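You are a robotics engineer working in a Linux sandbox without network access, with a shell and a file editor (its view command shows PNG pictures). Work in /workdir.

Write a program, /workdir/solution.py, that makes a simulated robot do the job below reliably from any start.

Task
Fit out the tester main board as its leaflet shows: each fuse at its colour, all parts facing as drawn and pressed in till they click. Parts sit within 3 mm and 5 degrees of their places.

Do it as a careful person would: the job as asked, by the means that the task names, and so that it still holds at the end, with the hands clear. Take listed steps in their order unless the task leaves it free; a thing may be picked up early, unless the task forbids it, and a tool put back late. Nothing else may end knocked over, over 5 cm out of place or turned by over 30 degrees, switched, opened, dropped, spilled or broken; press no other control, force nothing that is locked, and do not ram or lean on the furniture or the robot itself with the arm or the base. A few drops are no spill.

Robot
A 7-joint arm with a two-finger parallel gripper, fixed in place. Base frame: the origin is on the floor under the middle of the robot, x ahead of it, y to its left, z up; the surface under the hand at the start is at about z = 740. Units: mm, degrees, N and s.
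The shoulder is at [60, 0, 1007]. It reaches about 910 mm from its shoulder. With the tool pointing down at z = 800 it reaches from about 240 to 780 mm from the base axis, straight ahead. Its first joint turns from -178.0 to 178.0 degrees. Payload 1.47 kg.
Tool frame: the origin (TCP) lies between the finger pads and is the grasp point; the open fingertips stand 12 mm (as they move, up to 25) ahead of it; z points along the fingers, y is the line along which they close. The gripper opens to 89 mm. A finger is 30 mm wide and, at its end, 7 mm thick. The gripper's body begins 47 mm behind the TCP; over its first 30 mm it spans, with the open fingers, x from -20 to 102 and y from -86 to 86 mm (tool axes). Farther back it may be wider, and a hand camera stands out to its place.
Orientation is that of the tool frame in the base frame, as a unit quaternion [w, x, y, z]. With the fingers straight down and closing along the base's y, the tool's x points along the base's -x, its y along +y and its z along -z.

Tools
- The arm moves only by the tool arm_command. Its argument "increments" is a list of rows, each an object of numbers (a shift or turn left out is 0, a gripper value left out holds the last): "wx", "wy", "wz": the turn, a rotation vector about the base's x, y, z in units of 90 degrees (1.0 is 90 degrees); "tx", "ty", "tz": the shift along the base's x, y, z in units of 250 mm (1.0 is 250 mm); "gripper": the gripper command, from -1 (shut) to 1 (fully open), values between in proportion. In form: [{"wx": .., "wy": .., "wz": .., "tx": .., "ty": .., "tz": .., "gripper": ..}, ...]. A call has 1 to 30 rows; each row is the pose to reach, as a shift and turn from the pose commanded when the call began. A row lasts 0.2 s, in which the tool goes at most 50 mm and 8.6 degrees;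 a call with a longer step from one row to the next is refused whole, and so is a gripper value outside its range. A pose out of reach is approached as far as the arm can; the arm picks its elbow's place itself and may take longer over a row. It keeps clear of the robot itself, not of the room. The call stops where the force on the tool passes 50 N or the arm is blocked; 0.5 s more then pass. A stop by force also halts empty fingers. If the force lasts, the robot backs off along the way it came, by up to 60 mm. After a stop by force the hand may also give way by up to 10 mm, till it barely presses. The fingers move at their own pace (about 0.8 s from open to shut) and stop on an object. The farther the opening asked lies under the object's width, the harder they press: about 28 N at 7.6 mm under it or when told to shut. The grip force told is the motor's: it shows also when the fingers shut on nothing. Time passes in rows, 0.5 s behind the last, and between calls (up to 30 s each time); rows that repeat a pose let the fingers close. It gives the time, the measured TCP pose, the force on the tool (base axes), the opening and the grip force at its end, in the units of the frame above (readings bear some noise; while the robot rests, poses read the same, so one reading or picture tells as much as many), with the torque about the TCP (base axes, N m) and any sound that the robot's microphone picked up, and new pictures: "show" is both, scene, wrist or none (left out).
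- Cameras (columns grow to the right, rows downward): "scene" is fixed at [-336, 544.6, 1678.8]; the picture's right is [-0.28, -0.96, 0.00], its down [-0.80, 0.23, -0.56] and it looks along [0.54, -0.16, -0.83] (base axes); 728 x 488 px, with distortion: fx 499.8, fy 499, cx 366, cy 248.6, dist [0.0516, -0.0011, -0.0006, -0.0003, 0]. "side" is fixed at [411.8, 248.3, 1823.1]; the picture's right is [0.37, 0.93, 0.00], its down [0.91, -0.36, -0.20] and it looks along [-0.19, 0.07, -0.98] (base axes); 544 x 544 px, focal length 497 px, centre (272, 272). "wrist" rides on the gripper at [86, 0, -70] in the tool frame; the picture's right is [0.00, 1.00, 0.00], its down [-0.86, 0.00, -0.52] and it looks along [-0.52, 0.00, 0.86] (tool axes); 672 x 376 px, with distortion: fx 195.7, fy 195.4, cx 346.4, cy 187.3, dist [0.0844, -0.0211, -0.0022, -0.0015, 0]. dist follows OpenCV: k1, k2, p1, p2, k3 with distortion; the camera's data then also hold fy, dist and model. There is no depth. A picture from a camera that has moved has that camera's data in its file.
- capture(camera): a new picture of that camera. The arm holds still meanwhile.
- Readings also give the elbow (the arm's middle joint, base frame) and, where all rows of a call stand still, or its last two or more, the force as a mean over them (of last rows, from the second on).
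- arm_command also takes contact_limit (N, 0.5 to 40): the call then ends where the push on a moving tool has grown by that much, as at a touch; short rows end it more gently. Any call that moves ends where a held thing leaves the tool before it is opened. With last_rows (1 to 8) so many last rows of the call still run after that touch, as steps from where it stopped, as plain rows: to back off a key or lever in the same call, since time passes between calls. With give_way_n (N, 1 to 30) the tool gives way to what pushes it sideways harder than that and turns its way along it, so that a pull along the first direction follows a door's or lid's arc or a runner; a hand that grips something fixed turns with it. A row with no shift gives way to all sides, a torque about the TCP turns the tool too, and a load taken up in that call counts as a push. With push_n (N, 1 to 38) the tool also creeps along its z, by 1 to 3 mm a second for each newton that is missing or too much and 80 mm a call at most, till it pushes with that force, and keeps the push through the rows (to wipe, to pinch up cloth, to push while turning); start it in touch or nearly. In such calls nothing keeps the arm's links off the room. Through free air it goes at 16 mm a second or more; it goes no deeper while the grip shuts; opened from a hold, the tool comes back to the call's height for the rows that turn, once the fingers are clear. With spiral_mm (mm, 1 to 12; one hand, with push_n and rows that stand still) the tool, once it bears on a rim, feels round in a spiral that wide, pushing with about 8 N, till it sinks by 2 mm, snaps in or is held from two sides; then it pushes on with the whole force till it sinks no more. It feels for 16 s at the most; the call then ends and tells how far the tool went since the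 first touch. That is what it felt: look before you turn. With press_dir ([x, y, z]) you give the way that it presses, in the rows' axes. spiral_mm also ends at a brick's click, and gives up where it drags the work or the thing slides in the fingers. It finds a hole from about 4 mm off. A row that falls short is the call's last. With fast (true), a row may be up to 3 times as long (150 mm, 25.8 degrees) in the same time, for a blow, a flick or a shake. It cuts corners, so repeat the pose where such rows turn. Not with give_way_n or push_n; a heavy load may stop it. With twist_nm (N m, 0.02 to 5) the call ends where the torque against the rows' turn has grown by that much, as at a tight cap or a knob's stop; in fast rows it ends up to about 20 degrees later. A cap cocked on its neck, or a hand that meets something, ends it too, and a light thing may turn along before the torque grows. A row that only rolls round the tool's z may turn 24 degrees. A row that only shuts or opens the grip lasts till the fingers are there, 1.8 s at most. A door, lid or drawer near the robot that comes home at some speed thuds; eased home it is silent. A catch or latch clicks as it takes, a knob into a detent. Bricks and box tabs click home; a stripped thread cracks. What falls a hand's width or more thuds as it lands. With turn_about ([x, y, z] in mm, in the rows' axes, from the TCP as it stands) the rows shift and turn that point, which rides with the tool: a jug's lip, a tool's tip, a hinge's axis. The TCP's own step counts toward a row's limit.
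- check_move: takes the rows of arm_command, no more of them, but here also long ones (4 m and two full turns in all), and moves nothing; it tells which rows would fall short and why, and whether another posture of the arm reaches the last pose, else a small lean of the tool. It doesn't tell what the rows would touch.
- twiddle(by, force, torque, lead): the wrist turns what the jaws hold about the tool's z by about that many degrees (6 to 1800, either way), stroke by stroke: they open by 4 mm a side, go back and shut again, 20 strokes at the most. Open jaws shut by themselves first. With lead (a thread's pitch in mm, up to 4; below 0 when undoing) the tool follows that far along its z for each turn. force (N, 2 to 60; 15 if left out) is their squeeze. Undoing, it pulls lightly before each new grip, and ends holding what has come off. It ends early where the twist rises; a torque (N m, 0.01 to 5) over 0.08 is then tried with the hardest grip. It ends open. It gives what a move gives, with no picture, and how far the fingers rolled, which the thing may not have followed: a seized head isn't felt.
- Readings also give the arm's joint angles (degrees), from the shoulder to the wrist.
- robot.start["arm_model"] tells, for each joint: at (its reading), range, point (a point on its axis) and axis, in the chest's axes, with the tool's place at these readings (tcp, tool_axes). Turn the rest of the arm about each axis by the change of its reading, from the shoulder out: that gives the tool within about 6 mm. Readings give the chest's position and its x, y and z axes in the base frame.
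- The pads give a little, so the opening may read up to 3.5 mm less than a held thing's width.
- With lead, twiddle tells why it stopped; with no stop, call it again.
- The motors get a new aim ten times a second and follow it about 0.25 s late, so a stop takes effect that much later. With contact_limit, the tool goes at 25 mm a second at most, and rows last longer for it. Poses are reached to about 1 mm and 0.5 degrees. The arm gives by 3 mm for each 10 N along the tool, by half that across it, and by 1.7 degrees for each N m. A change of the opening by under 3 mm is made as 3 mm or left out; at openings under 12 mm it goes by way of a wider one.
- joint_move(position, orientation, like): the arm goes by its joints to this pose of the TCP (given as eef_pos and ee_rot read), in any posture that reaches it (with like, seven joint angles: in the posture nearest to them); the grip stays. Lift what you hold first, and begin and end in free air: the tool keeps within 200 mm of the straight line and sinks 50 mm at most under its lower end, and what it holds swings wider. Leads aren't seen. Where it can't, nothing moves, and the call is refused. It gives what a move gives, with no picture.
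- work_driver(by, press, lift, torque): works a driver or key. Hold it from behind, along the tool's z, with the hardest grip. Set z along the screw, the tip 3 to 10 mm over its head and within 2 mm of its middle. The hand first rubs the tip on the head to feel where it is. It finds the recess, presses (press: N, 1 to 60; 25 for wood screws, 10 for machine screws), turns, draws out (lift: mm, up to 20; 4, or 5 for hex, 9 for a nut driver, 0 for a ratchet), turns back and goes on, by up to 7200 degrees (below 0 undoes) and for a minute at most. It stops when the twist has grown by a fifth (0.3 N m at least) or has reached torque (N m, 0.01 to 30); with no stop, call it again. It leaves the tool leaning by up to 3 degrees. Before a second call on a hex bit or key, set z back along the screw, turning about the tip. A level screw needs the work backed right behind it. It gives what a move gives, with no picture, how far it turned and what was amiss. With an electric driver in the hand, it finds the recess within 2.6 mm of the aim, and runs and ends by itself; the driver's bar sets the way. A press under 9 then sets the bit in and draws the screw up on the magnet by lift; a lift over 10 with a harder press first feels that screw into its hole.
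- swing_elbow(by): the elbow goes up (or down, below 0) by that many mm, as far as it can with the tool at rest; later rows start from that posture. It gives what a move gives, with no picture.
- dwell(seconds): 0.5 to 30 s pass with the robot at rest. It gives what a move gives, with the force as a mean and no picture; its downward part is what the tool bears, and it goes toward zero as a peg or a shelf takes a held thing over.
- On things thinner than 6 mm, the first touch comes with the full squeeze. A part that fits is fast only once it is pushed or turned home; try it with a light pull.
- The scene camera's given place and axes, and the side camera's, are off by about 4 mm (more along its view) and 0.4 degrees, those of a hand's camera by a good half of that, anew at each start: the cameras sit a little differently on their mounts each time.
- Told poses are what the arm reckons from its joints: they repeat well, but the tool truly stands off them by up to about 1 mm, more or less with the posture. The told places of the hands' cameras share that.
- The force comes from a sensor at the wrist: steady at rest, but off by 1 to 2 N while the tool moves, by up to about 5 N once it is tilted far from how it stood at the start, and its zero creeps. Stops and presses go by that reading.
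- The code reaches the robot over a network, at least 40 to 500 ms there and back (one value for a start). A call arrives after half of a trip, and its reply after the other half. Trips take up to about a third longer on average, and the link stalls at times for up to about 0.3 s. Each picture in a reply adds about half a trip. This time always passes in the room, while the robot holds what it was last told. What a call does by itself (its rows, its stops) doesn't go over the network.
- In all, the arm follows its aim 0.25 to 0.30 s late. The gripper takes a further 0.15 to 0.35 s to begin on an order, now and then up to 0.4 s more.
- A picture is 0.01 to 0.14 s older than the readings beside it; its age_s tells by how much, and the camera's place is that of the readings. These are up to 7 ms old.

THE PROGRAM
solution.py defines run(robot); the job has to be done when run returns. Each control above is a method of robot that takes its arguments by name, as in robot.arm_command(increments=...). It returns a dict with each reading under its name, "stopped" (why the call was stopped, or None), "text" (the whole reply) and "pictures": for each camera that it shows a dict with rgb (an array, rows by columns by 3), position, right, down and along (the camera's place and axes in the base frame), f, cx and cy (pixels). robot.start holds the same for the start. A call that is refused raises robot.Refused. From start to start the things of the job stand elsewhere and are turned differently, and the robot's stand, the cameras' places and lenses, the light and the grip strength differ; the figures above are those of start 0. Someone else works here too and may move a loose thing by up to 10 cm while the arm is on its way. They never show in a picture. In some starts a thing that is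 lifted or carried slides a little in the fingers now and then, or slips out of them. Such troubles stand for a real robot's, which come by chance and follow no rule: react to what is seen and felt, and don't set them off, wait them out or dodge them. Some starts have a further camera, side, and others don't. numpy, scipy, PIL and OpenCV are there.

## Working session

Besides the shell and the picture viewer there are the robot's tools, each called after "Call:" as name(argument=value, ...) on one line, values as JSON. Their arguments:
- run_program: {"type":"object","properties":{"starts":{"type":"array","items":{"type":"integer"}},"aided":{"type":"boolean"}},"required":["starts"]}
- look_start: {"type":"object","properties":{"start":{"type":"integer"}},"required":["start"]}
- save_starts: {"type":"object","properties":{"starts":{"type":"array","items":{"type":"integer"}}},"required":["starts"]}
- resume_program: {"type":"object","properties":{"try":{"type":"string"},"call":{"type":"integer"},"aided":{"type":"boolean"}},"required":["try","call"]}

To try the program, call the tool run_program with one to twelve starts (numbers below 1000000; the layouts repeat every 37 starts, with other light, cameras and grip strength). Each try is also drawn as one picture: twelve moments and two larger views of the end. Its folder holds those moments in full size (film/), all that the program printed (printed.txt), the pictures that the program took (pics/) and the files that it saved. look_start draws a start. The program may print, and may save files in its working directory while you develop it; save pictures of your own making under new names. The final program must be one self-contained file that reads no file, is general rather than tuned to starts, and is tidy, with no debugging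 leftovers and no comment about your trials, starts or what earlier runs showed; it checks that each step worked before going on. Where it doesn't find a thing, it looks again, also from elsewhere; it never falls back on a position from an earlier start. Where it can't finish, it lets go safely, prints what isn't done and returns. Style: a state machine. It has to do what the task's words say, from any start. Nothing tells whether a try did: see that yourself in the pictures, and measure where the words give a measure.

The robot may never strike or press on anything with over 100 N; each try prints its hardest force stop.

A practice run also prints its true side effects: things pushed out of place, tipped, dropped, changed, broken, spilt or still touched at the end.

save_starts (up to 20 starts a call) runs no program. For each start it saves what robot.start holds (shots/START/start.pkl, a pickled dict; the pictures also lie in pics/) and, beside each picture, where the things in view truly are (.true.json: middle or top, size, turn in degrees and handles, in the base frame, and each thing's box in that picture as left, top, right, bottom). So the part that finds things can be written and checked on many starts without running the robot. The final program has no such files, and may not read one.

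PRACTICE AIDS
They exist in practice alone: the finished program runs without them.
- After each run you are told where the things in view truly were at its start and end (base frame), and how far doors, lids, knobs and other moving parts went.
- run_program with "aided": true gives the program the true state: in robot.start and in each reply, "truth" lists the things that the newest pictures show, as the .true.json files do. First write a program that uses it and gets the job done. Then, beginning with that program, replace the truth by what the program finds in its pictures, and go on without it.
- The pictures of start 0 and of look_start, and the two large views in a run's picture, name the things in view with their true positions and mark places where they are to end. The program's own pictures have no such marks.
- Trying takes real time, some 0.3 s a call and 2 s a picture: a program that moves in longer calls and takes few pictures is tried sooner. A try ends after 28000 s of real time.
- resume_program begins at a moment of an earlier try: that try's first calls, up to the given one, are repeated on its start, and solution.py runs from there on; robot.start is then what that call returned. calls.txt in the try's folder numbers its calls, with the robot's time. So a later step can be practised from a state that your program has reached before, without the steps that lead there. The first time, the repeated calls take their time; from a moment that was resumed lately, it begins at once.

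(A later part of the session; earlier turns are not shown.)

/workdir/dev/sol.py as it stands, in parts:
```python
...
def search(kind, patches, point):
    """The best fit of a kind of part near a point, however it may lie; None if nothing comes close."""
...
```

View /tmp/a.png

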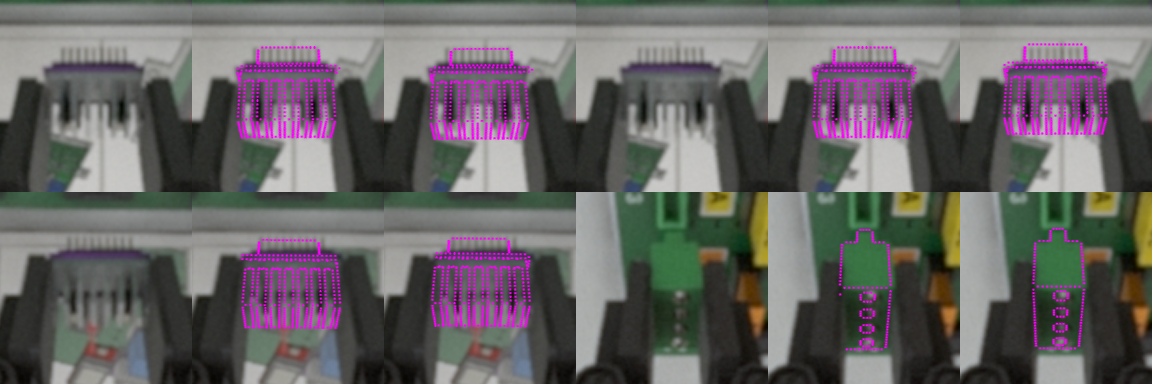

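```bash
cd /workdir && cat src/16_paint.py src/30_view.py; cut -c1-160 src/15_paint.py | head -12; cat dev/learn.py
```

```text
PAINT = {name: i for i, name in enumerate(PAINTS)}
GREY, LEVELS = 150, 48


def tones(rgb):
    r, g, b = np.moveaxis(rgb / 255 + 0.06, -1, 0)
    return np.stack([np.log((r + g + b) / 3), np.log(r / g), np.log(b / g)], -1)


@lru_cache(None)
def colour_table():
    """Log likelihood of every quantised colour under every paint."""
    level = ((np.arange(LEVELS) + 0.5) / LEVELS) ** 1.5 * 300
    tone = tones(grid(level, level, level))[:, None]
    table = []
    for mixture in map(np.array, PAINTS.values()):
        weight, mean, spread = mixture[:, 0], mixture[:, 1:4], mixture[:, 4:]
        bells = np.exp(-0.5 * (((tone - mean) / spread) ** 2).sum(-1)) / spread.prod(1)
        table.append(np.log(bells @ weight + 0.3))
    return np.array(table, np.float32).T.copy()


def colour_numbers(rgb):
    level = np.minimum((np.maximum(rgb, 0) / 300) ** (1 / 1.5) * LEVELS, LEVELS - 1).astype(int)
    return level @ [LEVELS ** 2, LEVELS, 1]


# ---------------------------------------------------------------- pictures

def finger_tip(width):
    """How far the fingertips stand ahead of the TCP at an opening."""
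    return np.sqrt(55 ** 2 - (width / 2 - 8.9) ** 2) - 30


@lru_cache(None)
def finger_shape(width):
    tip, inner = finger_tip(width), width / 2
    pieces = (((-15.5, 15.5), (inner, inner + 7), (tip - 44, tip)),
              ((-10, 10), (inner, inner + 15), (tip - 44, tip - 9)),
              ((-16, 16), (inner, inner + 19), (tip - 58, tip - 42)),
              ((-16, 16), (10, inner + 10), (-65, tip - 58)),
              ((-7, 7), (inner, inner + 34), (-70, tip - 52)),
              ((-7, 7), (inner, 59 + 0.3 * width), (-80, tip - 61)))
    return Shape(*[box("black", x, side * np.array(y), z) for x, y, z in pieces for side in (-1, 1)])


PALM = Shape(box("white", (-27, 27), (-53, 53), (-80, -47)),
             box("white", (-38, 38), (-53, 53), (-160, -80)),
             box("black", (-57, -38), (-18, 18), (-122, -82)),
             box("black", (38, 85), (-15, 15), (-125, -92)),
             box("black", (78, 110), (-17, 17), (-102, -63)),
             box("white", (-38, 38), (-58, 38), (-180, -160)),
             box("white", (-40, 40), (-40, 40), (-250, -180)))
LENS = pose([[0, -0.856, -0.517], [1, 0, 0], [0, -0.517, 0.856]], (85.5, 0, -70.35))


def distort(xy, lens):
    k1, k2, p1, p2 = lens[:4]
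    x, y = xy[..., 0], xy[..., 1]
    r = x * x + y * y
    k = 1 + np.minimum(r, 3.5) * (k1 + np.minimum(r, 3.5) * k2)
    return np.stack([x * k + 2 * p1 * x * y + p2 * (r + 2 * x * x),
                     y * k + p1 * (r + 2 * y * y) + 2 * p2 * x * y], -1)


@lru_cache(None)
def pixel_rays(size, focal, centre, lens):
    """The ray of every pixel in the camera's frame, scaled to depth 1."""
    xy = goal = (np.dstack(np.indices(size)[::-1]) - centre) / focal
    for _ in range(8 * any(lens)):
        xy = xy + 0.9 * (goal - distort(xy, lens))
    return np.dstack([xy, np.ones(size)]).astype(np.float32)


class View:
    """A picture, the camera that took it, and the pixels that are of no use."""

    def __init__(self, raw, camera, focal, centre, lens=(0, 0, 0, 0)):
        self.raw, self.camera, self.focal, self.centre, self.lens = raw, camera, focal, centre, lens
        self.size, self.tint = raw.shape[:2], np.ones(3, np.float32)
        self.blind = np.zeros(self.size, np.uint8)

    @classmethod
    def of(cls, picture, frame):
        u, _, v = np.linalg.svd(np.transpose([picture["right"], picture["down"], picture["along"]]))
        return cls(picture["rgb"], frame @ pose(u @ v, picture["position"]),
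                   (picture["f"], picture.get("fy", picture["f"])), (picture["cx"], picture["cy"]),
                   tuple(picture.get("dist", (0, 0, 0, 0))))

    @property
    def rgb(self):
        return self.raw * self.tint

    @property
    def eye(self):
        return self.camera[:3, 3]

    @property
    def rays(self):
        return pixel_rays(self.size, self.focal, self.centre, self.lens)

    def pixels(self, local):
        xy = np.clip(local[..., :2] / np.maximum(local[..., 2:], 1e-3), -3, 3)
        return ((distort(xy, self.lens) if any(self.lens) else xy) * self.focal + self.centre).astype(np.float32)

    def local(self, points):
        return (points - self.eye) @ self.camera[:3, :3]

    def project(self, points):
        return self.pixels(self.local(points))

    def spots(self, points):
        """Row and column of each point, and whether the picture shows that pixel."""
        at = np.rint(self.project(points)[..., ::-1]).astype(int)
        inside = np.clip(at, 0, np.subtract(self.size, 1))
        spot = inside[..., 0], inside[..., 1]
        return spot, (at == inside).all(-1) & (self.blind[spot] == 0)

    def hide_hand(self, width, tool=inv(LENS)):
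        """Marks the hand's own pixels as blind; `tool` is its pose in the camera's frame."""
        for corners in apply(tool, finger_shape(round(width)).corners) if width is not None else ():
            cv2.fillConvexPoly(self.blind, cv2.convexHull(self.pixels(corners).astype(np.int32)), 1)
        self.blind[int(self.centre[1] + 0.72 * self.focal[1]):] = 1
        self.blind = cv2.dilate(self.blind, np.ones((5, 5), np.uint8))

    def patch(self, point, radius, scale):
        """The picture round a point, as a plain camera aimed at it would see it."""
        way = unit(point - self.eye)
        right = unit(np.cross(self.camera[:3, 1], way))
        camera = pose(np.transpose([right, np.cross(way, right), way]), self.eye)
        half, focal = int(radius * scale), scale * norm(point - self.eye)
        xy = (np.dstack(np.indices((2 * half, 2 * half))[::-1]) - half) / focal
        rays = np.dstack([xy, np.ones(xy.shape[:2])]).astype(np.float32)
        at = self.pixels(rays @ (camera[:3, :3].T @ self.camera[:3, :3]))
        blind = cv2.remap(self.blind, at, None, cv2.INTER_NEAREST, borderValue=1)
        rgb = cv2.remap(self.rgb, at, None, cv2.INTER_CUBIC, borderMode=cv2.BORDER_REPLICATE)
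        return Patch(rgb, camera, focal, blind, rays)

    def draw(self, bodies):
        """Depth and paint at every pixel of bodies that are given as (shape, pose)."""
        depth, paint = np.full(self.size, 1e4, np.float32), np.zeros(self.size, np.uint8)
        for shape, T in bodies:
            camera = (inv(T) @ self.camera).astype(np.float32)
            local = self.local(apply(T, shape.corners))
            at = self.pixels(local)
            near = local[..., 2].min(1) < 0.5 * norm(shape.high - shape.low, axis=1)
            first = np.where(near[:, None], 0, np.maximum(at.min(1) - 4, 0)).astype(int)
            last = np.where(near[:, None], 9999, np.maximum(at.max(1) + 5, 0)).astype(int)
            for i in np.flatnonzero((last > 0).all(1) & (first < self.size[::-1]).all(1)):
                window = np.s_[first[i, 1]:last[i, 1], first[i, 0]:last[i, 0]]
                reach = cut(shape.low[i], shape.high[i], camera[:3, 3], self.rays[window] @ camera[:3, :3].T)[0]
                nearer = reach < depth[window]
                depth[window][nearer], paint[window][nearer] = reach[nearer], shape.paint[i]
        return depth, paint

    def evidence(self, bodies, paints=slice(None)):
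        """Depth of the known bodies, and at each pixel how much each paint beats theirs."""
        depth, paint = self.draw(bodies)
        colour = colour_numbers(self.rgb)
        gain = colour_table()[:, paints][colour] - colour_table()[colour, paint][..., None]
        return depth, np.clip(gain, -3, 3) * (self.blind == 0)[..., None]

    def edges(self, shape, T, step, reach, depth=None):
        """Matches the shape's visible edges with the picture's, up to `reach` pixels away.

        Gives the points, how their misses grow as they move, the misses and their weights.
        """
        points, along, owner = shape.wire(step)
        keep = shape.sharp[owner] & self.spots(apply(T, points))[1]
        points, along, owner = points[keep], along[keep], owner[keep]
        eye = apply(inv(T), self.eye[None])[0]
        across = np.cross(unit(points - eye), along)
        (a, box_a, face_a), (b, box_b, face_b) = (
            shape.cast(eye, points + side * unit(across) - eye) for side in (-0.3, 0.3))
        gap = 2 / norm(points - eye, axis=1)
        a, b = np.minimum(a, 9), np.minimum(b, 9)
        keep = (norm(across, axis=1) > 0.25) & (np.minimum(a, b) > 1 - gap)
        keep &= (box_a == owner) & (a < 9) | (box_b == owner) & (b < 9)
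        keep &= (shape.paint[box_a] != shape.paint[box_b]) | (face_a != face_b) | (abs(a - b) > 2 * gap)
        if depth is not None:
            placed = apply(T, points)
            keep &= self.local(placed)[:, 2] < depth[self.spots(placed)[0]] + 2
        points, along = apply(T, points[keep]), along[keep] @ T[:3, :3].T
        if not len(points):
            return points, points, points[:, 0], points[:, 0]
        at = self.project(points)
        slope = self.project(points[:, None] + np.eye(3)) - at[:, None]
        tangent = unit((along[:, None] @ slope)[:, 0])
        normal = tangent[:, ::-1] * [1, -1]
        offsets = np.arange(-reach - 1, reach + 1.01, 0.5)
        line = at[:, None] + normal[:, None] * offsets[:, None]
        rgb = self.rgb
        profile = sum(cv2.remap(rgb, (line + side * tangent[:, None]).astype(np.float32), None,
                                cv2.INTER_CUBIC, borderMode=cv2.BORDER_REPLICATE) for side in (-1, 0, 1)) / 3
        steep = norm(profile[:, 2:] - profile[:, :-2], axis=2)
        before, here, after, offsets = steep[:, :-2], steep[:, 1:-1], steep[:, 2:], offsets[2:-2]
        merit = here * (here >= np.maximum(before, after)) * np.exp(-(offsets / reach) ** 2)
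        best = np.arange(len(at)), merit.argmax(1)
        shift = 0.25 * (before - after)[best] / np.minimum((before + after - 2 * here)[best], -1e-6)
        weight = np.minimum(here[best] / 25, 1) * (merit[best] > 3)
        return points, (slope @ normal[..., None])[..., 0], offsets[best[1]] + np.clip(shift, -1, 1), weight


class Patch(View):
    """A small undistorted cut-out of a view."""

    def __init__(self, rgb, camera, focal, blind, rays):
        super().__init__(rgb, camera, (focal, focal), (len(rgb) // 2,) * 2)
        self.blind, self.own_rays = blind, rays
        self.blind[[0, -1]] = self.blind[:, [0, -1]] = 1
        self.depth = self.gain = None

    @property
    def rays(self):
        return self.own_rays

    def match(self, shape, poses, step):
        """For each pose, the evidence for the shape's colours and the area shown, in square mm."""
        points, normals, paints = shape.skin(step)
        relative = inv(self.camera) @ poses
        way = unit(-(relative[:, None, :3, 3] @ relative[:, :3, :3])[:, 0] - shape.middle)
        area = (way @ normals.T) * shape.exposure(step)[(way @ shape.DIRECTIONS.T).argmax(1)]
        area *= np.clip(4 * way @ unit(normals).T - 0.6, 0, 1)  # at a grazing angle a face mirrors other things
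        x, y, z = relative[:, :3].swapaxes(0, 1).astype(np.float32) @ np.c_[points, np.ones(len(points))].T.astype(np.float32)
        size, zoom = self.size[0], np.float32(self.focal[0]) / z
        column, row = (np.clip(v * zoom + (size // 2 + 0.5), 0, size - 1).astype(np.int32) for v in (x, y))
        spot = row * size + column
        area *= z < self.depth.take(spot) + 1.5
        return (area * self.gain.take(spot * len(PAINTS) + paints)).sum(1), area.sum(1)

    def against(self, bodies):
        """Sets the known bodies that a shape is to be told from."""
        self.depth, self.gain = self.evidence(bodies)
        self.depth[self.blind > 0] = 0
        return self

    def central(self, paint):
        """The evidence for a paint in the middle of the patch."""
        middle = slice(self.centre[0] - 3, self.centre[0] + 4)
        return np.maximum(self.gain[middle, middle, paint], 0).mean()


def robust_solve(rows, misses, weights, scale, prior, pull=0):
    """Least squares that discounts misses well over `scale`; `prior` holds each unknown near `pull`."""
    x = np.zeros(rows.shape[1])
    for _ in range(4):
        weighted = rows.T * (weights / (1 + ((misses - rows @ x) / scale) ** 2))
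        x = np.linalg.solve(weighted @ rows + np.diag(prior), weighted @ misses + prior * pull)
    return x


def twist_rows(points, slopes, pivot):
    """How misses grow with a shift, and with a turn about the pivot."""
    return np.c_[slopes, np.radians(np.cross(points - pivot, slopes))]



# ---------------------------------------------------------------- colours

# How each paint looks when the table is mid grey: mixtures of normal distributions, given as
# weight, then mean and spread of (log brightness, log red/green, log blue/green).
PAINTS = {
    "anything": [(0.49, -0.85, 0.00, 0.00, 0.49, 0.03, 0.03), (0.32, -0.64, 0.16, -0.22, 0.14, 0.03, 0.03),
                 (0.13, -1.97, 0.06, -0.08, 0.34, 0.07, 0.09), (0.06, -1.05, -0.18, -0.13, 0.20, 0.04, 0.04)],
    "table": [(0.77, -0.56, -0.01, -0.01, 0.18, 0.03, 0.03), (0.12, -1.07, 0.00, -0.01, 0.21, 0.04, 0.04),
              (0.02, -0.82, 0.03, -0.04, 0.25, 0.12, 0.10), (0.01, -1.54, 0.03, -0.03, 0.26, 0.09, 0.07),
              (0.08, -1.30, 0.00, 0.00, 0.40, 0.05, 0.06)],
from items import *
import collections,os
I=load_items(); S=collections.defaultdict(list); rng=np.random.default_rng(0)
if os.path.exists('items2.pkl'): I+=load_items('items2.pkl')
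for it in I:
    if not it['known']: continue
    shape=KINDS[it['k']].shape; unknown=[(KINDS[o['k']].shape,o['T']) for o in I if o['n']==it['n'] and o.get('g')==it.get('g') and not o['known']]
    for q in map(wake,it['patches']):
        d,paint=q.draw(bodies_of(it,I,True)); own=q.draw([(shape,it['T'])])[0]<=d; own&=d<1e3
        ok=(q.blind==0)&(cv2.dilate((q.draw(unknown)[0]<1e3).astype(np.uint8),np.ones((21,21)))==0)
        allp=q.draw(bodies_of(it,I,True)[5:])[0]<=d; allp&=d<1e3
        dist=cv2.distanceTransform((~allp).astype(np.uint8),cv2.DIST_L2,3)/1.5; inner=cv2.distanceTransform(own.astype(np.uint8),cv2.DIST_L2,3)>1.2
        take=ok&(inner|(dist>1)&(rng.random(d.shape)<.05+.6*np.exp(-dist/6)))
        t=tones(q.rgb.clip(0,300))
        for j in np.unique(paint[take]): S[j].append(t[take&(paint==j)])
def em(x,K):
    x=x[rng.permutation(len(x))[:20000]].astype(float); best=None
    for rep in range(3):
        m=x[rng.choice(len(x),K)]; s=np.tile(x.std(0),(K,1)); w=np.ones(K)/K
        for i in range(60):
            p=w*np.exp(-.5*(((x[:,None]-m)/s)**2).sum(2))/s.prod(1); tot=p.sum(1,keepdims=True)+.05; r=p/tot
            w=r.sum(0)/r.sum(); m=r.T@x/r.sum(0)[:,None]; s=np.sqrt((r[:,:,None]*(x[:,None]-m)**2).sum(0)/r.sum(0)[:,None]+[.05**2,.02**2,.02**2])
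        if best is None or np.log(tot).mean()>best[0]: best=(np.log(tot).mean(),np.c_[w,m,s*1.08])
    return best[1][np.argsort(-best[1][:,0])]
K=dict(anything=4,table=4,laminate=4,pink=3,white=2,black=3,metal=2,fins=2,gaps=2,gold=3,purple=3,maroon=3,blue=4,green=4,red=3,yellow=3,orange=3,hole=2,screw=2,lettering=2)
out='''

# ---------------------------------------------------------------- colours

# How each paint looks when the table is mid grey: mixtures of normal distributions, given as
# weight, then mean and spread of (log brightness, log red/green, log blue/green).
PAINTS = {
'''
f=lambda r:'('+', '.join(f'{v:.2f}'.replace('-0.00','0.00') for v in r)+')'
for name,j in PAINT.items():
    x=np.concatenate(S[j]); g=em(x,K[name]); print(name,len(x),np.median(x,0),x.std(0))
    if name=='table': g[:,0]*=.92; g=np.r_[g,[[.08,-1.3,0,0,.4,.05,.06]]]
    if name=='hole' and len(x)<3000: g=np.array([(0.8, -2.0, -0.25, -0.2, 0.35, 0.25, 0.2), (0.2, -1.2, -0.1, -0.1, 0.4, 0.12, 0.12)])
    rows=[f(r) for r in g]; ind=' '*(9+len(name))
    out+=f'    "{name}": ['+(',\n'+ind).join(', '.join(rows[i:i+2]) for i in range(0,len(rows),2))+'],\n'
open('../src/15_paint.py','w').write(out+'}\n')
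```

```bash
cd /workdir && grep -n believable src/22_models.py | cut -c1-200; python3 - <<'E'
import re,glob
rows=[]
for f in sorted(glob.glob('runs/04[047]_*/log.txt')):
    L=open(f).read().split('\n'); name=''
    for i,l in enumerate(L):
        m=re.search(r'PLAN (\w+ ?\w*) \[',l)
        if m: name=m.group(1)
        m=re.search(r'inhand (\d+) (\[.*?\]) c (\S+) e (\S+) a (\d+) w (\S+)',l)
        if m:
            q=float(m.group(3))+2.5*float(m.group(4)); rows.append((q,f.split('/')[1],m.group(1),name,m.group(2),m.group(3),m.group(4),L[i+1][:70]))
rows.sort()
print(len(rows))
for r in rows[:28]: print('%.2f'%r[0],*r[1:])
E
```

```text
93:    def __init__(self, name, shape, seats, believable, reversible=False):
94:        self.name, self.shape, self.believable, self.reversible = name, shape, believable, reversible
920
-0.49 044_start130 84 terminal block [0.6,0,0.5,0,0,0] -1.07 0.23   TROUBLE the part slipped out of the fingers [365,123,74] w 0.00 stop
0.33 047_start112 74 orange fuse [-0.1,0.1,-0.1,0,0,0] 0.21 0.05   TROUBLE the orange fuse does not show in the fingers [58,-12.6,105] 
0.65 047_start134 45 load module [-0.4,0.3,-0.3,0,0,0] -0.05 0.28   TROUBLE the load module does not show in the fingers [4.7,44,93] w 3
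0.71 044_start133 70 orange fuse [-0.3,-0.1,-0.3,0,0,0] -0.79 0.60   EXAMINE [-358,28.8,-10.8] [71, 72, 73] cpu1 dropped []
0.87 047_start125 42 load module [0.4,-0.7,0.4,0,-0,0] 0.12 0.30   TROUBLE the load module does not show in the fingers [-52,50,87] w 2
0.87 047_start134 57 load module [0.8,-0.4,0.7,0,0,0] -0.15 0.41   TROUBLE the load module does not show in the fingers [4.8,44,93] w 3
0.93 047_start125 50 load module [0.2,0.7,0.2,0,-0,-0] 0.15 0.31   push True 30 from [0.2,0.2,5.4] to [0.1,0.2,0.9,0.3,0.1,0.1] 6s Fmax
0.93 047_start134 88 load module [0.1,0.5,0.1,0,0,0] -0.02 0.38   push False 13 from [-0.1,0.5,9.2] to [-0.5,0.9,6.5,-0,0.2,-0.4] 10s 
0.95 047_start125 119 terminal block [0.3,0.4,0.3,0,0,0] 0.50 0.18   TROUBLE the terminal block does not show in the fingers [1.2,-57,89]
0.98 047_start125 127 terminal block [-0,0.3,-0,0,0,0] 0.51 0.19   TROUBLE the terminal block does not show in the fingers [1.3,-58,90]
1.06 044_start118 27 load module [-0.2,-0.3,-0.1,0,0,0] -0.24 0.52   push True 30 from [0.2,1.3,5.3] to [0.2,1.2,0.7,0.3,0.1,0.3] 9s Fmax
1.10 040_start83 114 terminal block [-0.2,0.4,-0.2,0,0,0] 0.55 0.22   TROUBLE the terminal block does not show in the fingers [3.8,-58,90]
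1.18 040_start88 33 load module [0.6,0.1,0.5,-0,0,-0] -0.17 0.54   push True 30 from [-0,0.1,5.2] to [0.2,-0.3,-0.9,0.1,0.3,-0.2] 8s Fm
1.24 040_start76 32 load module [0.8,0.6,0.7,0,-0,0] -0.11 0.54   push True 30 from [0.2,0.5,5.4] to [0.1,0.4,-1.2,0,-0,0.1] 8s Fmax [
1.31 044_start118 29 load module [-0.2,0.1,-0.2,0,0,0] 0.38 0.37 [341s] PLAN load module [170,-120,-2] up[0.0,1.0,-0.0] x h8 +14 -31>60
1.36 047_start113 38 load module [-0.4,-0.5,-0.3,-0,-0,0] -0.14 0.60   push True 30 from [-0.1,0.5,5.1] to [-0.1,0.5,0.4,0.3,-0.3,-0.3] 11s
1.36 047_start125 135 terminal block [0.2,-0,0.2,0,0,0] 0.61 0.30   push True 30 from [0.2,0.4,3.6] to [-0.1,0.9,0.6,0,0.1,0.2] 8s Fmax 
1.38 044_start128 67 orange fuse [0.2,-0.2,0.2,0,0,0] -0.35 0.69 [1118s] PLAN orange fuse [-155,-125,-11] up[0.0,1.0,0.1] x h7 +14 42>-
1.42 047_start113 29 load module [0.5,0.1,0.4,0,0,0] -0.00 0.57   push True 30 from [-0,1,5.1] to [-0.4,1,-0.3,0.2,-0.1,-0.4] 10s Fmax
1.46 047_start137 34 load module [0.1,-0.1,0.1,-0,0,-0] 0.04 0.57   push True 30 from [-0,0.5,5.3] to [0.1,0.9,-0.7,0.1,-0.2,0] 8s Fmax 
1.54 040_start84 25 load module [-0.3,0.5,-0.2,0,0,0] 0.14 0.56   push False 13 from [0.2,-0.2,8.7] to [-0.1,0.2,8.6,0.2,0.2,0.4] 7s F
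1.56 047_start124 38 load module [-0.1,0.1,-0.1,-0,0,0] 0.31 0.50 [406s] PLAN load module [355,-5,0] up[0.0,0.0,1.0] x h15 +14 8>8 s3.2 
1.56 040_start85 88 load module [0.3,-0.7,0.2,0,0,0] 0.39 0.47   push True 30 from [-0.5,0.4,4.7] to [-0.3,0.6,0.8,0,0,0.1] 8s Fmax [
1.57 040_start88 25 load module [0.1,0.1,0.1,0,0,0] 0.27 0.52   push True 30 from [0.4,0.7,5.4] to [0,0.8,0.4,0.2,0.3,0.4] 6s Fmax [
1.61 040_start77 27 load module [-0.2,0.3,-0.1,0,0,0] 0.01 0.64   push True 30 from [-0.4,0.5,4.3] to [-0.5,0.2,0.1,0.7,-0.4,0.1] 10s 
1.67 040_start76 78 orange fuse [0,0.5,0,0,0,0] -0.05 0.69 [924s] PLAN orange fuse [-85,-130,-11] up[0.0,1.0,0.1] x h7 +14 49>-37
1.68 040_start94 110 green fuse [-0.4,-0.3,-0.4,0,0,0] 1.18 0.20   ease left 33.11 [-1.2,0.3,33] F [-0.3,-0.7,-1] stopped in row 1: the
1.70 047_start124 32 load module [-0.1,0.1,-0,0,0,0] 0.53 0.47   push True 30 from [-0.7,0.5,4.5] to [-0,0.6,2.9,0.1,0.2,0] 10s Fmax 
```

```bash
cd /workdir && cat src/22_models.py src/32_bench.py | cut -c1-170
```

```text
# ---------------------------------------------------------------- the bench and its parts

TABLE, FOAM_TOP = -14.0, 6.0
HALF_TURN, DOWNWARD = pose(about(Z, 180)), np.diag([-1, 1, -1])
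COLUMNS = (-108, -52, 4, 60)
MODULE_ROW, RELAY_ROW, FUSE_ROW, TERMINAL_ROW, LABEL_ROW = 58, 19, -20, -58.2, -36.8
MODULE_SEAT, RELAY_SEAT, FUSE_SEAT, TERMINAL_SEAT = 8.5, 10.75, 14.7, 10.7
CONTROLLER_SEAT = (113, 10, 8.6)
FUSE_COLOURS = ("green", "red", "yellow", "orange")


def socket(paint, x, y, size, top, slots):
    """A socket with dark slots, which are given as (x, y, width, depth) from its middle."""
    return [box(paint, span(x, size[0]), span(y, size[1]), (0, top))] + [
        box("black", span(x + dx, width), span(y + dy, depth), (top, top + 0.05), paint == "white")
        for dx, dy, width, depth in slots]


def board_shape():
    boxes = [box("laminate", span(0, 279), span(0, 167.4), (-1.6, 0)),
             box("metal", span(0, 284), span(0, 174), (TABLE, -10), False),
             box("metal", span(0, 322), span(0, 20), (TABLE, -10), False)]
    for x, colour in zip(COLUMNS, FUSE_COLOURS):
        boxes += socket("black", x, MODULE_ROW, (30, 24), MODULE_SEAT, [])
        boxes += socket("white", x, RELAY_ROW, (30.4, 24.4), RELAY_SEAT, [(0, -6, 20, 2), (0, 6, 12, 2)])
        boxes += socket("black", x, FUSE_ROW, (32, 12), FUSE_SEAT, [])
        boxes += socket("green", x, TERMINAL_ROW - 0.8, (33, 12.4), TERMINAL_SEAT - 0.7, [(0, 0, 28, 7)])
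        boxes += [box("white", span(x, 34.8), span(LABEL_ROW, 14.8), (0, 0.05)),
                  box(colour, span(x, 32), span(LABEL_ROW, 12), (0, 0.1), False)]
    x, y, top = CONTROLLER_SEAT
    return Shape(*boxes, *socket("black", x, y, (26, 48), top, []))


BOARD = board_shape()
BENCH = Shape(box("table", (-900, 400), (-185, 260), (TABLE - 20, TABLE)))
LEAFLET = Shape(box("anything", span(0, 420), (0, 1), (-5, 297)))
LEAFLET_POSE = pose(about(X, -29.8), (0, 109.5, TABLE + 5))
FOAMS = ((Shape(box("pink", span(0, 116), span(0, 239), (TABLE, FOAM_TOP))), (-255, -23.5, 0)),
         (Shape(box("pink", span(0, 116), span(0, 183), (TABLE, FOAM_TOP))), (255, 4.5, 0)))
POCKETS = (  # in each foam, as (x, y, width, depth)
    np.array([(x, *rest) for x in (-32, 32) for rest in ((101.3, 21, 15), (51.4, 21, 15), (8.5, 25, 2), (-28.6, 25, 2))]
             + [(0, -88.6, 20, 40)]),
    np.array([(x, *rest) for x in (-32, 32) for rest in ((73.3, 22, 18), (23.3, 22, 18), (-24.6, 28, 7), (-71.4, 28, 7))]))
FIXTURES = [(BENCH, np.eye(4)), (BOARD, np.eye(4)), (LEAFLET, LEAFLET_POSE)]
SURROUNDINGS = Shape(box("anything", (-560, 680), (260, 320), (TABLE, 900)),
                     box("anything", (412, 680), (-480, 260), (TABLE, -4)),
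                     box("anything", (440, 680), (-480, 5), (TABLE, 35)),
                     box("anything", (-560, -400), (-135, 12), (TABLE, 0)),
                     box("anything", (-560, -460), (50, 260), (TABLE, 90)),
                     box("anything", (-460, -415), (140, 175), (TABLE, -5)))

MODULE = Shape(
    box("purple", span(0, 32), span(0, 23.7), (2.5, 4.1)),
    box("fins", span(0, 29.9), (-11.4, 2.7), (4.1, 7.3), False),
    *[box("fins", span(4.07 * (i - 3.5), 1.5), (-11.5, 2.8), (4.1, 21)) for i in range(8)],
    box("gaps", span(0, 28), (-11, 2.3), (7.3, 20.5), False),
    *[box("black", span(x, 6.2), span(7.3, 6.2), (4.1, 15), False) for x in (-8, 8)],
    *[box("metal", span(x, 5.4), span(7.3, 5.4), (15, 15.1), False) for x in (-8, 8)],
    *[box("black", span(0, width), span(y, 2.5), (0, 2.5), False) for y, width in ((-8, 21), (8, 13))],
    *[box("gold", span(0, width), span(y, 0.6), (-7, 0), False) for y, width in ((-8, 20), (8, 12))])
RELAY = Shape(
    box("blue", span(0, 27.4), span(0, 21.4), (4, 33.5)),
    box("black", span(0, 27.8), span(0, 21.8), (0, 4)),
    box("lettering", span(0, 21.4), (1.7, 6.8), (33.5, 33.55), False),
    box("lettering", span(0, 21), (-5.2, -1.7), (33.5, 33.55), False),
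    *[box("gold", span(x, 4.8), span(y, 1.2), (-8.1, 0))
      for x, y in ((-6.5, -6), (0, -6), (6.5, -6), (-3.25, 6), (3.25, 6))])
TERMINAL = Shape(
    box("green", span(0, 30.6), span(0, 14.4), (0, 19.6)),
    box("green", span(0, 27.2), span(0, 5), (-8.2, 0)),
    *[box("hole", span(7.6 * (i - 1.5), 4.8), (-7.25, -7.2), (6.7, 13.3)) for i in range(4)],
    *[box("screw", span(7.6 * (i - 1.5), 4), span(0.7, 4), (19.6, 19.65), False) for i in range(4)])
CONTROLLER = Shape(
    box("maroon", span(0, 26), span(0, 54), (2.5, 4.1)),
    box("metal", span(0, 23.7), (-11.9, 24), (4.1, 11.5)),
    box("white", span(0, 20), (-5.9, 18.2), (11.5, 11.55)),
    box("metal", span(0, 8.4), (-27.4, -20.4), (4.1, 6.8)),
    *[box("black", span(x, 4.6), span(0, 46), (0, 2.5), False) for x in (-9, 9)],
    *[box("gold", span(x, 0.6), span(0, length), (-7, 0), False) for x, length in ((-9, 29), (9, 39))])
BLADE_ENDS = grid((-11, -5, 5, 11), [0], [-12.6])


def fuse_shape(colour):
    return Shape(box(colour, span(0, 29), span(0, 6.5), (0, 18.3)),
                 box(colour, span(0, 29), span(0, 8.6), (18.3, 21.3)),
                 *[box("metal", span(x, 8.2), span(0, 1), (-12.6, 0)) for x in (-8, 8)])


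class Kind:
    """A sort of part: its shape, the poses that it is to end in, the least quality of a true fit."""

    def __init__(self, name, shape, seats, believable, reversible=False):
        self.name, self.shape, self.believable, self.reversible = name, shape, believable, reversible
        self.paint, self.seats = shape.paint[0], [pose(p=seat) for seat in seats]

    def turned(self, A, B):
        """The angle between two poses of such a part."""
        return min(angle_between(A, B), angle_between(A @ HALF_TURN, B) if self.reversible else 180)


STEPS = (
    [Kind("load module", MODULE, [(x, MODULE_ROW, MODULE_SEAT) for x in COLUMNS], 1.45)],
    [Kind("relay", RELAY, [(x, RELAY_ROW, RELAY_SEAT) for x in COLUMNS], 2.2)],
    [Kind(f"{colour} fuse", fuse_shape(colour), [(x, FUSE_ROW, FUSE_SEAT)], 2.0, True)
     for x, colour in zip(COLUMNS, FUSE_COLOURS)],
    [Kind("terminal block", TERMINAL, [(x, TERMINAL_ROW, TERMINAL_SEAT) for x in COLUMNS], 2.2)],
    [Kind("controller", CONTROLLER, [CONTROLLER_SEAT], 1.6)])
KINDS, FUSES = [kind for step in STEPS for kind in step], STEPS[2]

# ---------------------------------------------------------------- finding the board

FREE = np.diag([1.0, 1, 1, 3, 3, 3])
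LEVEL, SLIDE = FREE[[0, 1, 2, 5]], FREE[[0, 1, 5]]


def from_above(view, xs, ys, z):
    """The picture laid out on a level plane, with rows along x."""
    at = view.project(grid(xs, ys, [z])).reshape(len(xs), len(ys), 2)
    shown = cv2.remap(1 - view.blind, at, None, cv2.INTER_NEAREST)
    return cv2.remap(view.rgb, at, None, cv2.INTER_LINEAR) * shown[..., None]


def spot_board(views, height):
    """A rough pose of the green board between its pink foams, or None; views are in the base frame."""
    ticks, near = np.arange(-960, 961, 8.0), np.arange(-320, 321, 8.0)
    green = pink = np.float32(0)
    for view in views:
        r, g, b = np.moveaxis(from_above(view, ticks, ticks, height) + 8, 2, 0)
        green = green + (g > 1.15 * np.maximum(r, b))
        pink = pink + ((r > 1.22 * g) & (b > 0.85 * g) & (r > 1.15 * b))
    best, found = 400, None
    for yaw in range(-180, 180, 3):
        R = about(Z, yaw)
        x, y = abs(grid(near, near) @ R[:2, :2]).T.reshape(2, len(near), -1)
        board = 1.5 * ((x < 140) & (y < 84)) - 0.5 * ((x < 165) & (y < 109))
        foams = 1.0 * ((abs(x - 238) < 52) & (y < 90)) - ((x < 175) & (y < 90))
        fits = [cv2.filter2D(np.minimum(seen, 2), -1, mask.astype(np.float32))
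                for seen, mask in ((green, board), (pink, foams))]
        score = (fits[0] + fits[1]) * (np.minimum(*fits) > 100)
        score *= np.add.outer(ticks * R[0, 1], ticks * R[1, 1]) > 0
        i, j = np.unravel_index(score.argmax(), score.shape)
        if score[i, j] > best:
            best, found = score[i, j], pose(R, (ticks[i], ticks[j], height))
    return found


def table_colours(view):
    """The picture's colours at places where there is mostly bare table."""
    points = grid(np.arange(-400, 400, 8), np.arange(-175, 220, 8), [TABLE])
    x, y = abs(points[:, 0]), points[:, 1]
    spot, shown = view.spots(points[(x > 335) | (y < -100) & (x < 185) | (y < -155) | (y > 125) & (x > 240)])
    return view.rgb[spot][shown]


def balance(view, gain):
    """Takes out the camera's colour cast with `gain`, then evens out the exposure."""
    colours = table_colours(view) * gain
    greys = colours[norm(tones(colours)[:, 1:], axis=1) < 0.1].mean(1)
    view.tint *= gain * (np.clip(GREY / np.median(greys), 0.8, 1.25) if len(greys) > 60 else 1)


def climb(score, poses, moves, pivot, rounds, brood=16):
    """Improves each pose by ever smaller random mixes of some moves; gives poses and scores."""
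    rng = np.random.default_rng(0)
    for i in range(rounds):
        mix = rng.normal(size=(len(poses), brood, len(moves))) * 0.75 ** i
        mix *= rng.random(mix.shape) < 0.6
        mix[:, 0] = 0
        tries = nudged(poses[:, None], mix @ moves, pivot)
        scores = score(tries.reshape(-1, 4, 4)).reshape(-1, brood)
        poses = tries[np.arange(len(tries)), scores.argmax(1)]
    return poses, scores.max(1)


def align_edges(shape, patches, T, moves, reaches):
    """Moves a pose till the shape's edges lie on the pictures'; also gives the share that then do."""
    for reach in reaches:
        found = [patch.edges(shape, T, 1.5, reach, patch.depth) for patch in patches]
        points, slopes, misses, weights = map(np.concatenate, zip(*found))
        rows = twist_rows(points, slopes, apply(T, shape.middle[None])) @ moves.T
        mix = robust_solve(rows, misses, weights, reach / 3, np.full(len(moves), 3.0))
        T = nudged(T, mix @ moves, shape.middle)
    return T, weights @ np.exp(-(misses - rows @ mix) ** 2) / (len(weights) + 10)


def nearest_views(views, point, count):
    showing = [view for view in views if view.spots(point)[1]]
    return sorted(showing, key=lambda view: norm(view.eye - point))[:count]


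def slide_to_fit(views, shape, T, spread):
    """Shifts and turns a large thing on the table until its colours and edges match."""
    patches = [view.patch(T[:3, 3], 0.75 * shape.size.max() + 30, 0.7).against([(BENCH, np.eye(4))])
               for view in nearest_views(views, T[:3, 3], 6)]
    poses, scores = climb(lambda poses: sum(patch.match(shape, poses, 7)[0] for patch in patches),
                          np.array([T] * 3), spread * SLIDE * [1, 1, 1, 1, 1, 0.1], shape.middle, 12, 24)
    return align_edges(shape, patches, poses[scores.argmax()], SLIDE, (4, 3, 2))[0]


def calibrate(views, board):
    """Fits the board's pose and the camera's seat on the hand to the board's edges in many views."""
    views = [view for view in views if view.spots(board[:3, 3])[1]]
    told, mount = [view.camera for view in views], np.eye(4)
    errors = np.zeros((len(views), 6))
    for reach in (6, 5, 4, 3, 3, 2, 2):
        rows, misses, weights = [], [], []
        for i, view in enumerate(views):
            view.camera = nudged(told[i] @ mount, errors[i])
            points, slopes, miss, weight = view.edges(BOARD, board, 5, reach)
            row = np.zeros((len(points), 2 + len(views), 6))
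            row[:, 0] = twist_rows(points, slopes, board[:3, 3])
            row[:, 1] = -twist_rows(view.local(points), slopes @ view.camera[:3, :3], 0)
            row[:, 2 + i] = -twist_rows(points, slopes, view.eye)
            rows.append(row.reshape(len(points), row.shape[1] * 6))
            misses.append(miss)
            weights.append(weight)
        rows, misses, weights = map(np.concatenate, (rows, misses, weights))
        prior = np.r_[0.01, 0.01, 0.01, 1e7, 1e7, 0.01, [0.01] * 6, [20, 20, 20, 300, 300, 300] * len(views)]
        x = robust_solve(rows, misses, weights, reach / 4, prior, np.r_[[0] * 12, -errors.ravel()])
        board, mount = nudged(board, x[:6]), mount @ nudged(np.eye(4), x[6:12])
        errors += x[12:].reshape(-1, 6)
    for view, camera in zip(views, told):
        view.camera = camera
    return board, mount, weights @ (abs(misses) < 0.7) / weights.sum()
```

```bash
cd /workdir && cat /tmp/w0.py; echo ------; cat /tmp/w1.py; cat dev/build.py; cat runs/046_start118/printed.txt | cut -c1-200 | head -60; python3 dev/lg.py 044_start118 | cut -c1-170 | grep -A60 -m1 "red fuse.*IN" | head -90
```

```text
def _P_(*a): print(*[str(np.round(x,1).tolist()).replace(' ','') if isinstance(x,np.ndarray) else (round(float(x),1) if isinstance(x,(float,np.floating)) else x) for x in a],flush=True)
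class W:
    def __init__(s,robot,run,n,k):
        s.j=j=_restore(robot,run,n); s.a=j.arm; s.kind=FUSES[k]; j.scene.foam_homes=[T for _,T in j.scene.foams]
    @property
    def p(s): return next(q for q in s.j.scene.parts if q.kind is s.kind)
    def meas(s,tag='',pt=None):
        j=s.j; pt=s.p.middle if pt is None else pt; j.scene.revise(j.circle(pt,2),pt)
        if not any(q.kind is s.kind for q in j.scene.parts): j.scene.revise(j.circle(pt,3),pt)
        F=j.scene.foams[0][1]; T=inv(F)@s.p.pose; s.yaw=(np.degrees(np.arctan2(T[1,0],T[0,0]))+45)%90-45
        _P_('MEAS',tag,T[:3,3],'yaw',s.yaw,'up',T[2,:3]*57,'foam',_dev(F,j.scene.foam_homes[0])[[0,1,5]],'t',int(s.a.reply['time']))
    def grab(s,axis,tip=7.5,shut=True):
        a,p,rel=s.a,s.p,s.j.relief(); w=29 if axis=='x' else 8.6; yaw=np.degrees(np.arctan2(p.pose[1,0],p.pose[0,0]))+90*(axis=='x')
        tools=pose(about(Z,yaw+np.array([0,180]))@DOWNWARD,(*p.middle[:2],tip+finger_tip(w)))
        a.rise(rel); a.grip(w+14); assert a.aim(tools,rel); g=tools[angle_between(tools,a.tool).argmin()]
        a.ease_to(g,4); a.nudge(np.zeros(3)); s.f0=a.force; s.t0=np.array(a.reply['torque']); s.g=a.tool
        if shut: a.grip(0)
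    def st(s,tag):
        a=s.a; _P_(' ',tag,_dev(a.tool,s.g),'F',a.force-s.f0,'Tz',round(a.reply['torque'][2]-s.t0[2],2),'w',a.width,(a.reply['stopped'] or '')[:40])
    def press(s,f):
        for _ in range(15):
            if s.a.force[2]-s.f0[2]>f: break
            s.a.nudge(-2*Z)
    def twist(s,d): s.a.command([{'wz':d/90}]*3)
    def unload(s):
        for _ in range(15):
            if s.a.force[2]-s.f0[2]<3: break
            s.a.nudge(2*Z)
    def let(s): s.a.grip(s.a.width+12); s.a.line(lifted(s.a.tool,35),8)
------
def run(robot):
    w=W(robot,'044_start118',24,1); a=w.a; w.meas('start')
    for mode in ('loose','push'):
        sg=-np.sign(w.yaw); w.grab('y',tip=8,shut=False)
        if mode=='loose':
            a.grip(12.5); w.st('narrow'); w.press(18); w.st('pressed')
            for i in range(8):
                w.twist(3*sg); w.st('tw')
                if a.reply['stopped']: w.press(18)
            w.twist(-8*sg)
        else:
            a.command([{'tz':0.}]*3,push_n=15); w.st('pressed')
            a.command([{'gripper':-1.}]*5+[{'wz':sg*i*2/90} for i in range(1,8)]+[{'wz':sg*14/90}]*4,push_n=15); w.st('tw'); print(a.reply['text'][:200])
        w.unload(); w.let(); w.meas(mode)
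        if abs(w.yaw)<2.5: break
_J.clear()
import glob,sys,os
os.chdir('/workdir')
s=''.join(open(f).read() for f in sorted(glob.glob('src/*.py'))).rstrip()+'\n'
open('dev/sol.py','w').write(s)
if '-f' in sys.argv: open('solution.py','w').write(s)
if '-d' in sys.argv: open('solution.py','w').write(s+open('dev/hook.py').read()+(sys.argv[-1] if sys.argv[-1]!='-d' else '')+'\n')
MEAS start [-43.7,-3.4,6.9] yaw 6.4 up [0.1,-0.1,57.0] foam [0.2,0.0,0.0] t 13
  narrow [-0.1,-0.1,0.1,0.4,-0.4,-0.0] F [-0.1,0.1,-0.0] Tz 0.0 w 12.5 
  pressed [-0.8,-0.0,-2.9,0.2,-0.5,-0.0] F [4.5,-7.3,19.0] Tz 0.0 w 12.8 
  tw [-1.1,0.6,-3.1,0.2,-0.4,-3.0] F [4.6,-6.6,18.7] Tz 0.2 w 13.1 
  tw [-1.0,1.1,-3.1,0.1,-0.3,-6.0] F [4.4,-6.7,18.8] Tz 0.2 w 13.1 
  tw [-0.4,1.6,-3.0,0.2,-0.1,-8.7] F [3.4,-5.5,17.9] Tz 0.2 w 13.1 
  tw [-1.6,3.0,-2.7,0.2,-0.2,-12.2] F [2.1,-2.3,16.6] Tz -0.0 w 12.8 
  tw [-1.8,2.9,-2.6,0.1,-0.1,-15.0] F [0.0,-0.3,0.3] Tz 0.0 w 12.5 
  tw [-1.6,3.0,-2.5,0.1,-0.1,-18.2] F [-0.1,0.1,-0.1] Tz 0.0 w 12.5 
  tw [-0.9,3.6,-2.9,0.1,-0.1,-21.2] F [0.9,0.5,1.5] Tz 0.0 w 12.5 
  tw [-2.1,2.9,-2.3,0.0,-0.1,-24.0] F [-0.4,-0.2,0.8] Tz 0.0 w 12.5 
MEAS loose [-43.6,-17.9,6.2] yaw 7.0 up [-1.3,-0.3,57.0] foam [2.2,2.3,-17.5] t 71
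  pressed [-0.4,0.1,-2.7,0.0,0.0,0.0] F [2.7,-4.5,11.7] Tz 0.0 w 23.0 
  tw [-0.6,1.6,-2.6,0.1,0.2,-0.3] F [0.2,0.4,2.0] Tz 0.0 w 8.3 stopped in row 1: the force on the tool 
time: 89.3
eef_pos: [170.9, 552.1, 785.9]
ee_rot: [-0.001, 0.956, 0.295, 0.001]
contact_force: [0.6, 0.1, 2.1]
torque: [-0.23, -0.02, 0.03]
grip_width: 8.3
grasp_force: 28.7
joint angles: [77.5, 31.1,
MEAS push [-42.3,-4.5,5.7] yaw 5.6 up [-0.8,1.3,57.0] foam [-3.1,-9.9,-17.0] t 108
[975s] PLAN red fuse [-298,-27,11] up[-0.0,-0.0,1.0] x h12 +14 0>0 s3.6 IN -52 cpu1 q 4.02 l 1577
  HANG
  TROUBLE the part slipped out of the fingers [-299,-26.9,52] w 0.00 stop 1: the held thing left the tool; the commanded pose is now the measured one [76,28,3,106,-1,45,-
  EXAMINE [-299,-26.9,0] [63, 64, 65] cpu1 dropped []
    new red fuse [-300,-28.1,10.3] [0,-0,1] q 4.33 l 2025
  EXAMINE [-299,-26.2,51] [66, 67, 68] cpu1 dropped []
    [-0,0.1,-0,0.1,0.1,0.1] red fuse [-300,-28,10.3] [0,-0,1] q 4.21 l 2337
(1 fine)
[1065s] PLAN red fuse [-300,-28,10] up[0.0,-0.0,1.0] x h12 +14 1>0 s3.4 IN -52 cpu1
  HANG
  TROUBLE the part slipped out of the fingers [-299,-28.1,51] w 0.00 stop 1: the held thing left the tool; the commanded pose is now the measured one [80,28,-1,107,0,44,1
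  EXAMINE [-299,-28.1,0] [72, 73, 74] cpu3 dropped []
    new red fuse [-297,-25.8,10.8] [-0,0,1] q 4.06 l 1667
  EXAMINE [-300,-28,51] [75, 76, 77] cpu3 dropped []
    [-0.2,-0,-0.1,-0.4,0.3,0.3] red fuse [-297,-25.8,10.6] [-0,-0,1] q 4.17 l 1977
(1 fine)
[1158s] PLAN red fuse [-297,-26,11] up[-0.0,-0.0,1.0] x h11 +14 -15>-15 s2.0 IN -52 cpu1
  HANG
  TROUBLE the part slipped out of the fingers [-302,-27.5,56] w 0.00 stop 1: the held thing left the tool; the commanded pose is now the measured one [83,33,1,97,-16,58,-
  EXAMINE [-302,-27.5,0] [81, 82, 83] cpu1 dropped []
    [0.3,0.8,0.6,1.2,-0.4,0.4] orange fuse [-355,-14.2,-10] [0,1,0] q 3.81 l 3199
    new red fuse [-302,-25.4,10.4] [0,-0,1] q 4.14 l 2008
  EXAMINE [-302,-27,54] [84, 85, 86] cpu1 dropped []
    [0,-0.2,-0.6,-1.2,0.4,-0.1] orange fuse [-355,-14.4,-10.5] [0,1,0.1] q 3.79 l 3297
    [-0,0,0.1,0.1,0.4,0.4] red fuse [-302,-25.4,10.4] [0,-0,1] q 4.02 l 2244
SURVEY 23 parts 17 cpu21 missing [] mount [-1,-0.5,-0.7,-0.1,-0.2,0.3]
[1352s] PLAN red fuse [-302,-25,10] up[0.0,-0.0,1.0] x h11 +14 -15>-15 s1.8 IN -52 cpu1
  HANG
  TROUBLE the part slipped out of the fingers [-297,-26.1,66] w 0.00 stop 3: the held thing left the tool; the commanded pose is now the measured one [72,24,3,113,20,37,9
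  EXAMINE [-297,-26.1,0] [111, 112, 113] cpu3 dropped []
    [0,0.2,0.7,1.3,-0.6,-0] orange fuse [-355,-14.2,-9.9] [0,1,0] q 3.81 l 3160
    new red fuse [-301,-25,10.6] [-0,-0,1] q 4.33 l 1932
  EXAMINE [-296,-26.5,55] [114, 115, 116] cpu2 dropped []
    [-0,-0,-0,0.1,0.2,-0.1] orange fuse [-355,-14.3,-9.9] [0,1,0] q 4.05 l 3278
    [0,0,-0.1,0.1,-0.5,-0.2] red fuse [-301,-25,10.5] [-0,-0,1] q 4.18 l 2201
[1432s] PLAN red fuse [-301,-25,11] up[-0.0,-0.0,1.0] x h11 +14 15>15 s1.4 IN -52 cpu1
  HANG
  TROUBLE the part slipped out of the fingers [-293,-25.2,54] w 0.00 stop 1: the held thing left the tool; the commanded pose is now the measured one [66,26,9,113,17,37,-
  EXAMINE [-293,-25.2,0] [118, 119, 120] cpu1 dropped []
    new red fuse [-298,-26.4,10.1] [0,-0,1] q 4.32 l 2140
  EXAMINE [-293,-25.4,54] [121, 122, 123] cpu2 dropped []
    [0.1,0,-0.1,0.1,-0.2,-0] red fuse [-298,-26.3,10] [0,-0,1] q 4.15 l 2237
[1488s] PLAN red fuse [-298,-26,10] up[0.0,-0.0,1.0] x h10 +14 15>15 s1.2 IN -52 cpu1
  HANG
  TROUBLE the part slipped out of the fingers [-305,-27.8,70] w 0.00 stop 5: the held thing left the tool; the commanded pose is now the measured one [86,32,-2,96,-14,60,
  EXAMINE [-305,-27.8,0] [125, 126, 127] cpu4 dropped []
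    [0,-0,0,-0,-0.3,0.3] orange fuse [-355,-14.3,-9.9] [0,1,0] q 3.84 l 3214
    new red fuse [-302,-31,9.7] [0,0,1] q 4.10 l 2160
  EXAMINE [-305,-27.9,55] [128, 129, 130] cpu4 dropped []
    [-0,0,-0,0.1,0.2,-0] orange fuse [-355,-14.3,-9.9] [0,1,0] q 3.93 l 3245
    [0.2,-0.1,-0.1,-0.2,-0.3,0.1] red fuse [-302,-31,9.5] [0,-0,1] q 4.19 l 1990
SURVEY 23 parts 17 cpu9 missing [] mount [-1,-0.5,-0.7,-0.1,-0.2,0.3]
[1699s] PLAN red fuse [-302,-31,10] up[0.0,-0.0,1.0] x h10 +14 -15>-15 s-0.5 IN -52 cpu1
  HANG
  TROUBLE the part slipped out of the fingers [-304,-27.2,56] w 0.00 stop 2: the held thing left the tool; the commanded pose is now the measured one [82,34,2,96,-16,59,-
  EXAMINE [-304,-27.2,0] [155, 156, 157] cpu3 dropped []
    [-0,0.3,-0.7,-1.5,0.4,0.1] orange fuse [-355,-14,-10.5] [0,1,0.1] q 3.32 l 2892
    new red fuse [-296,-26.9,10.2] [-0,-0,1] q 4.03 l 1617
  EXAMINE [-304,-27.1,56] [158, 159, 160] cpu2 dropped []
    [-0,-0,0,-0,-0,0.1] orange fuse [-355,-14,-10.5] [0,1,0.1] q 3.32 l 2895
    [-0,-0,-0,0.1,0.3,0] red fuse [-296,-27,10.2] [-0,-0,1] q 3.99 l 1968
```

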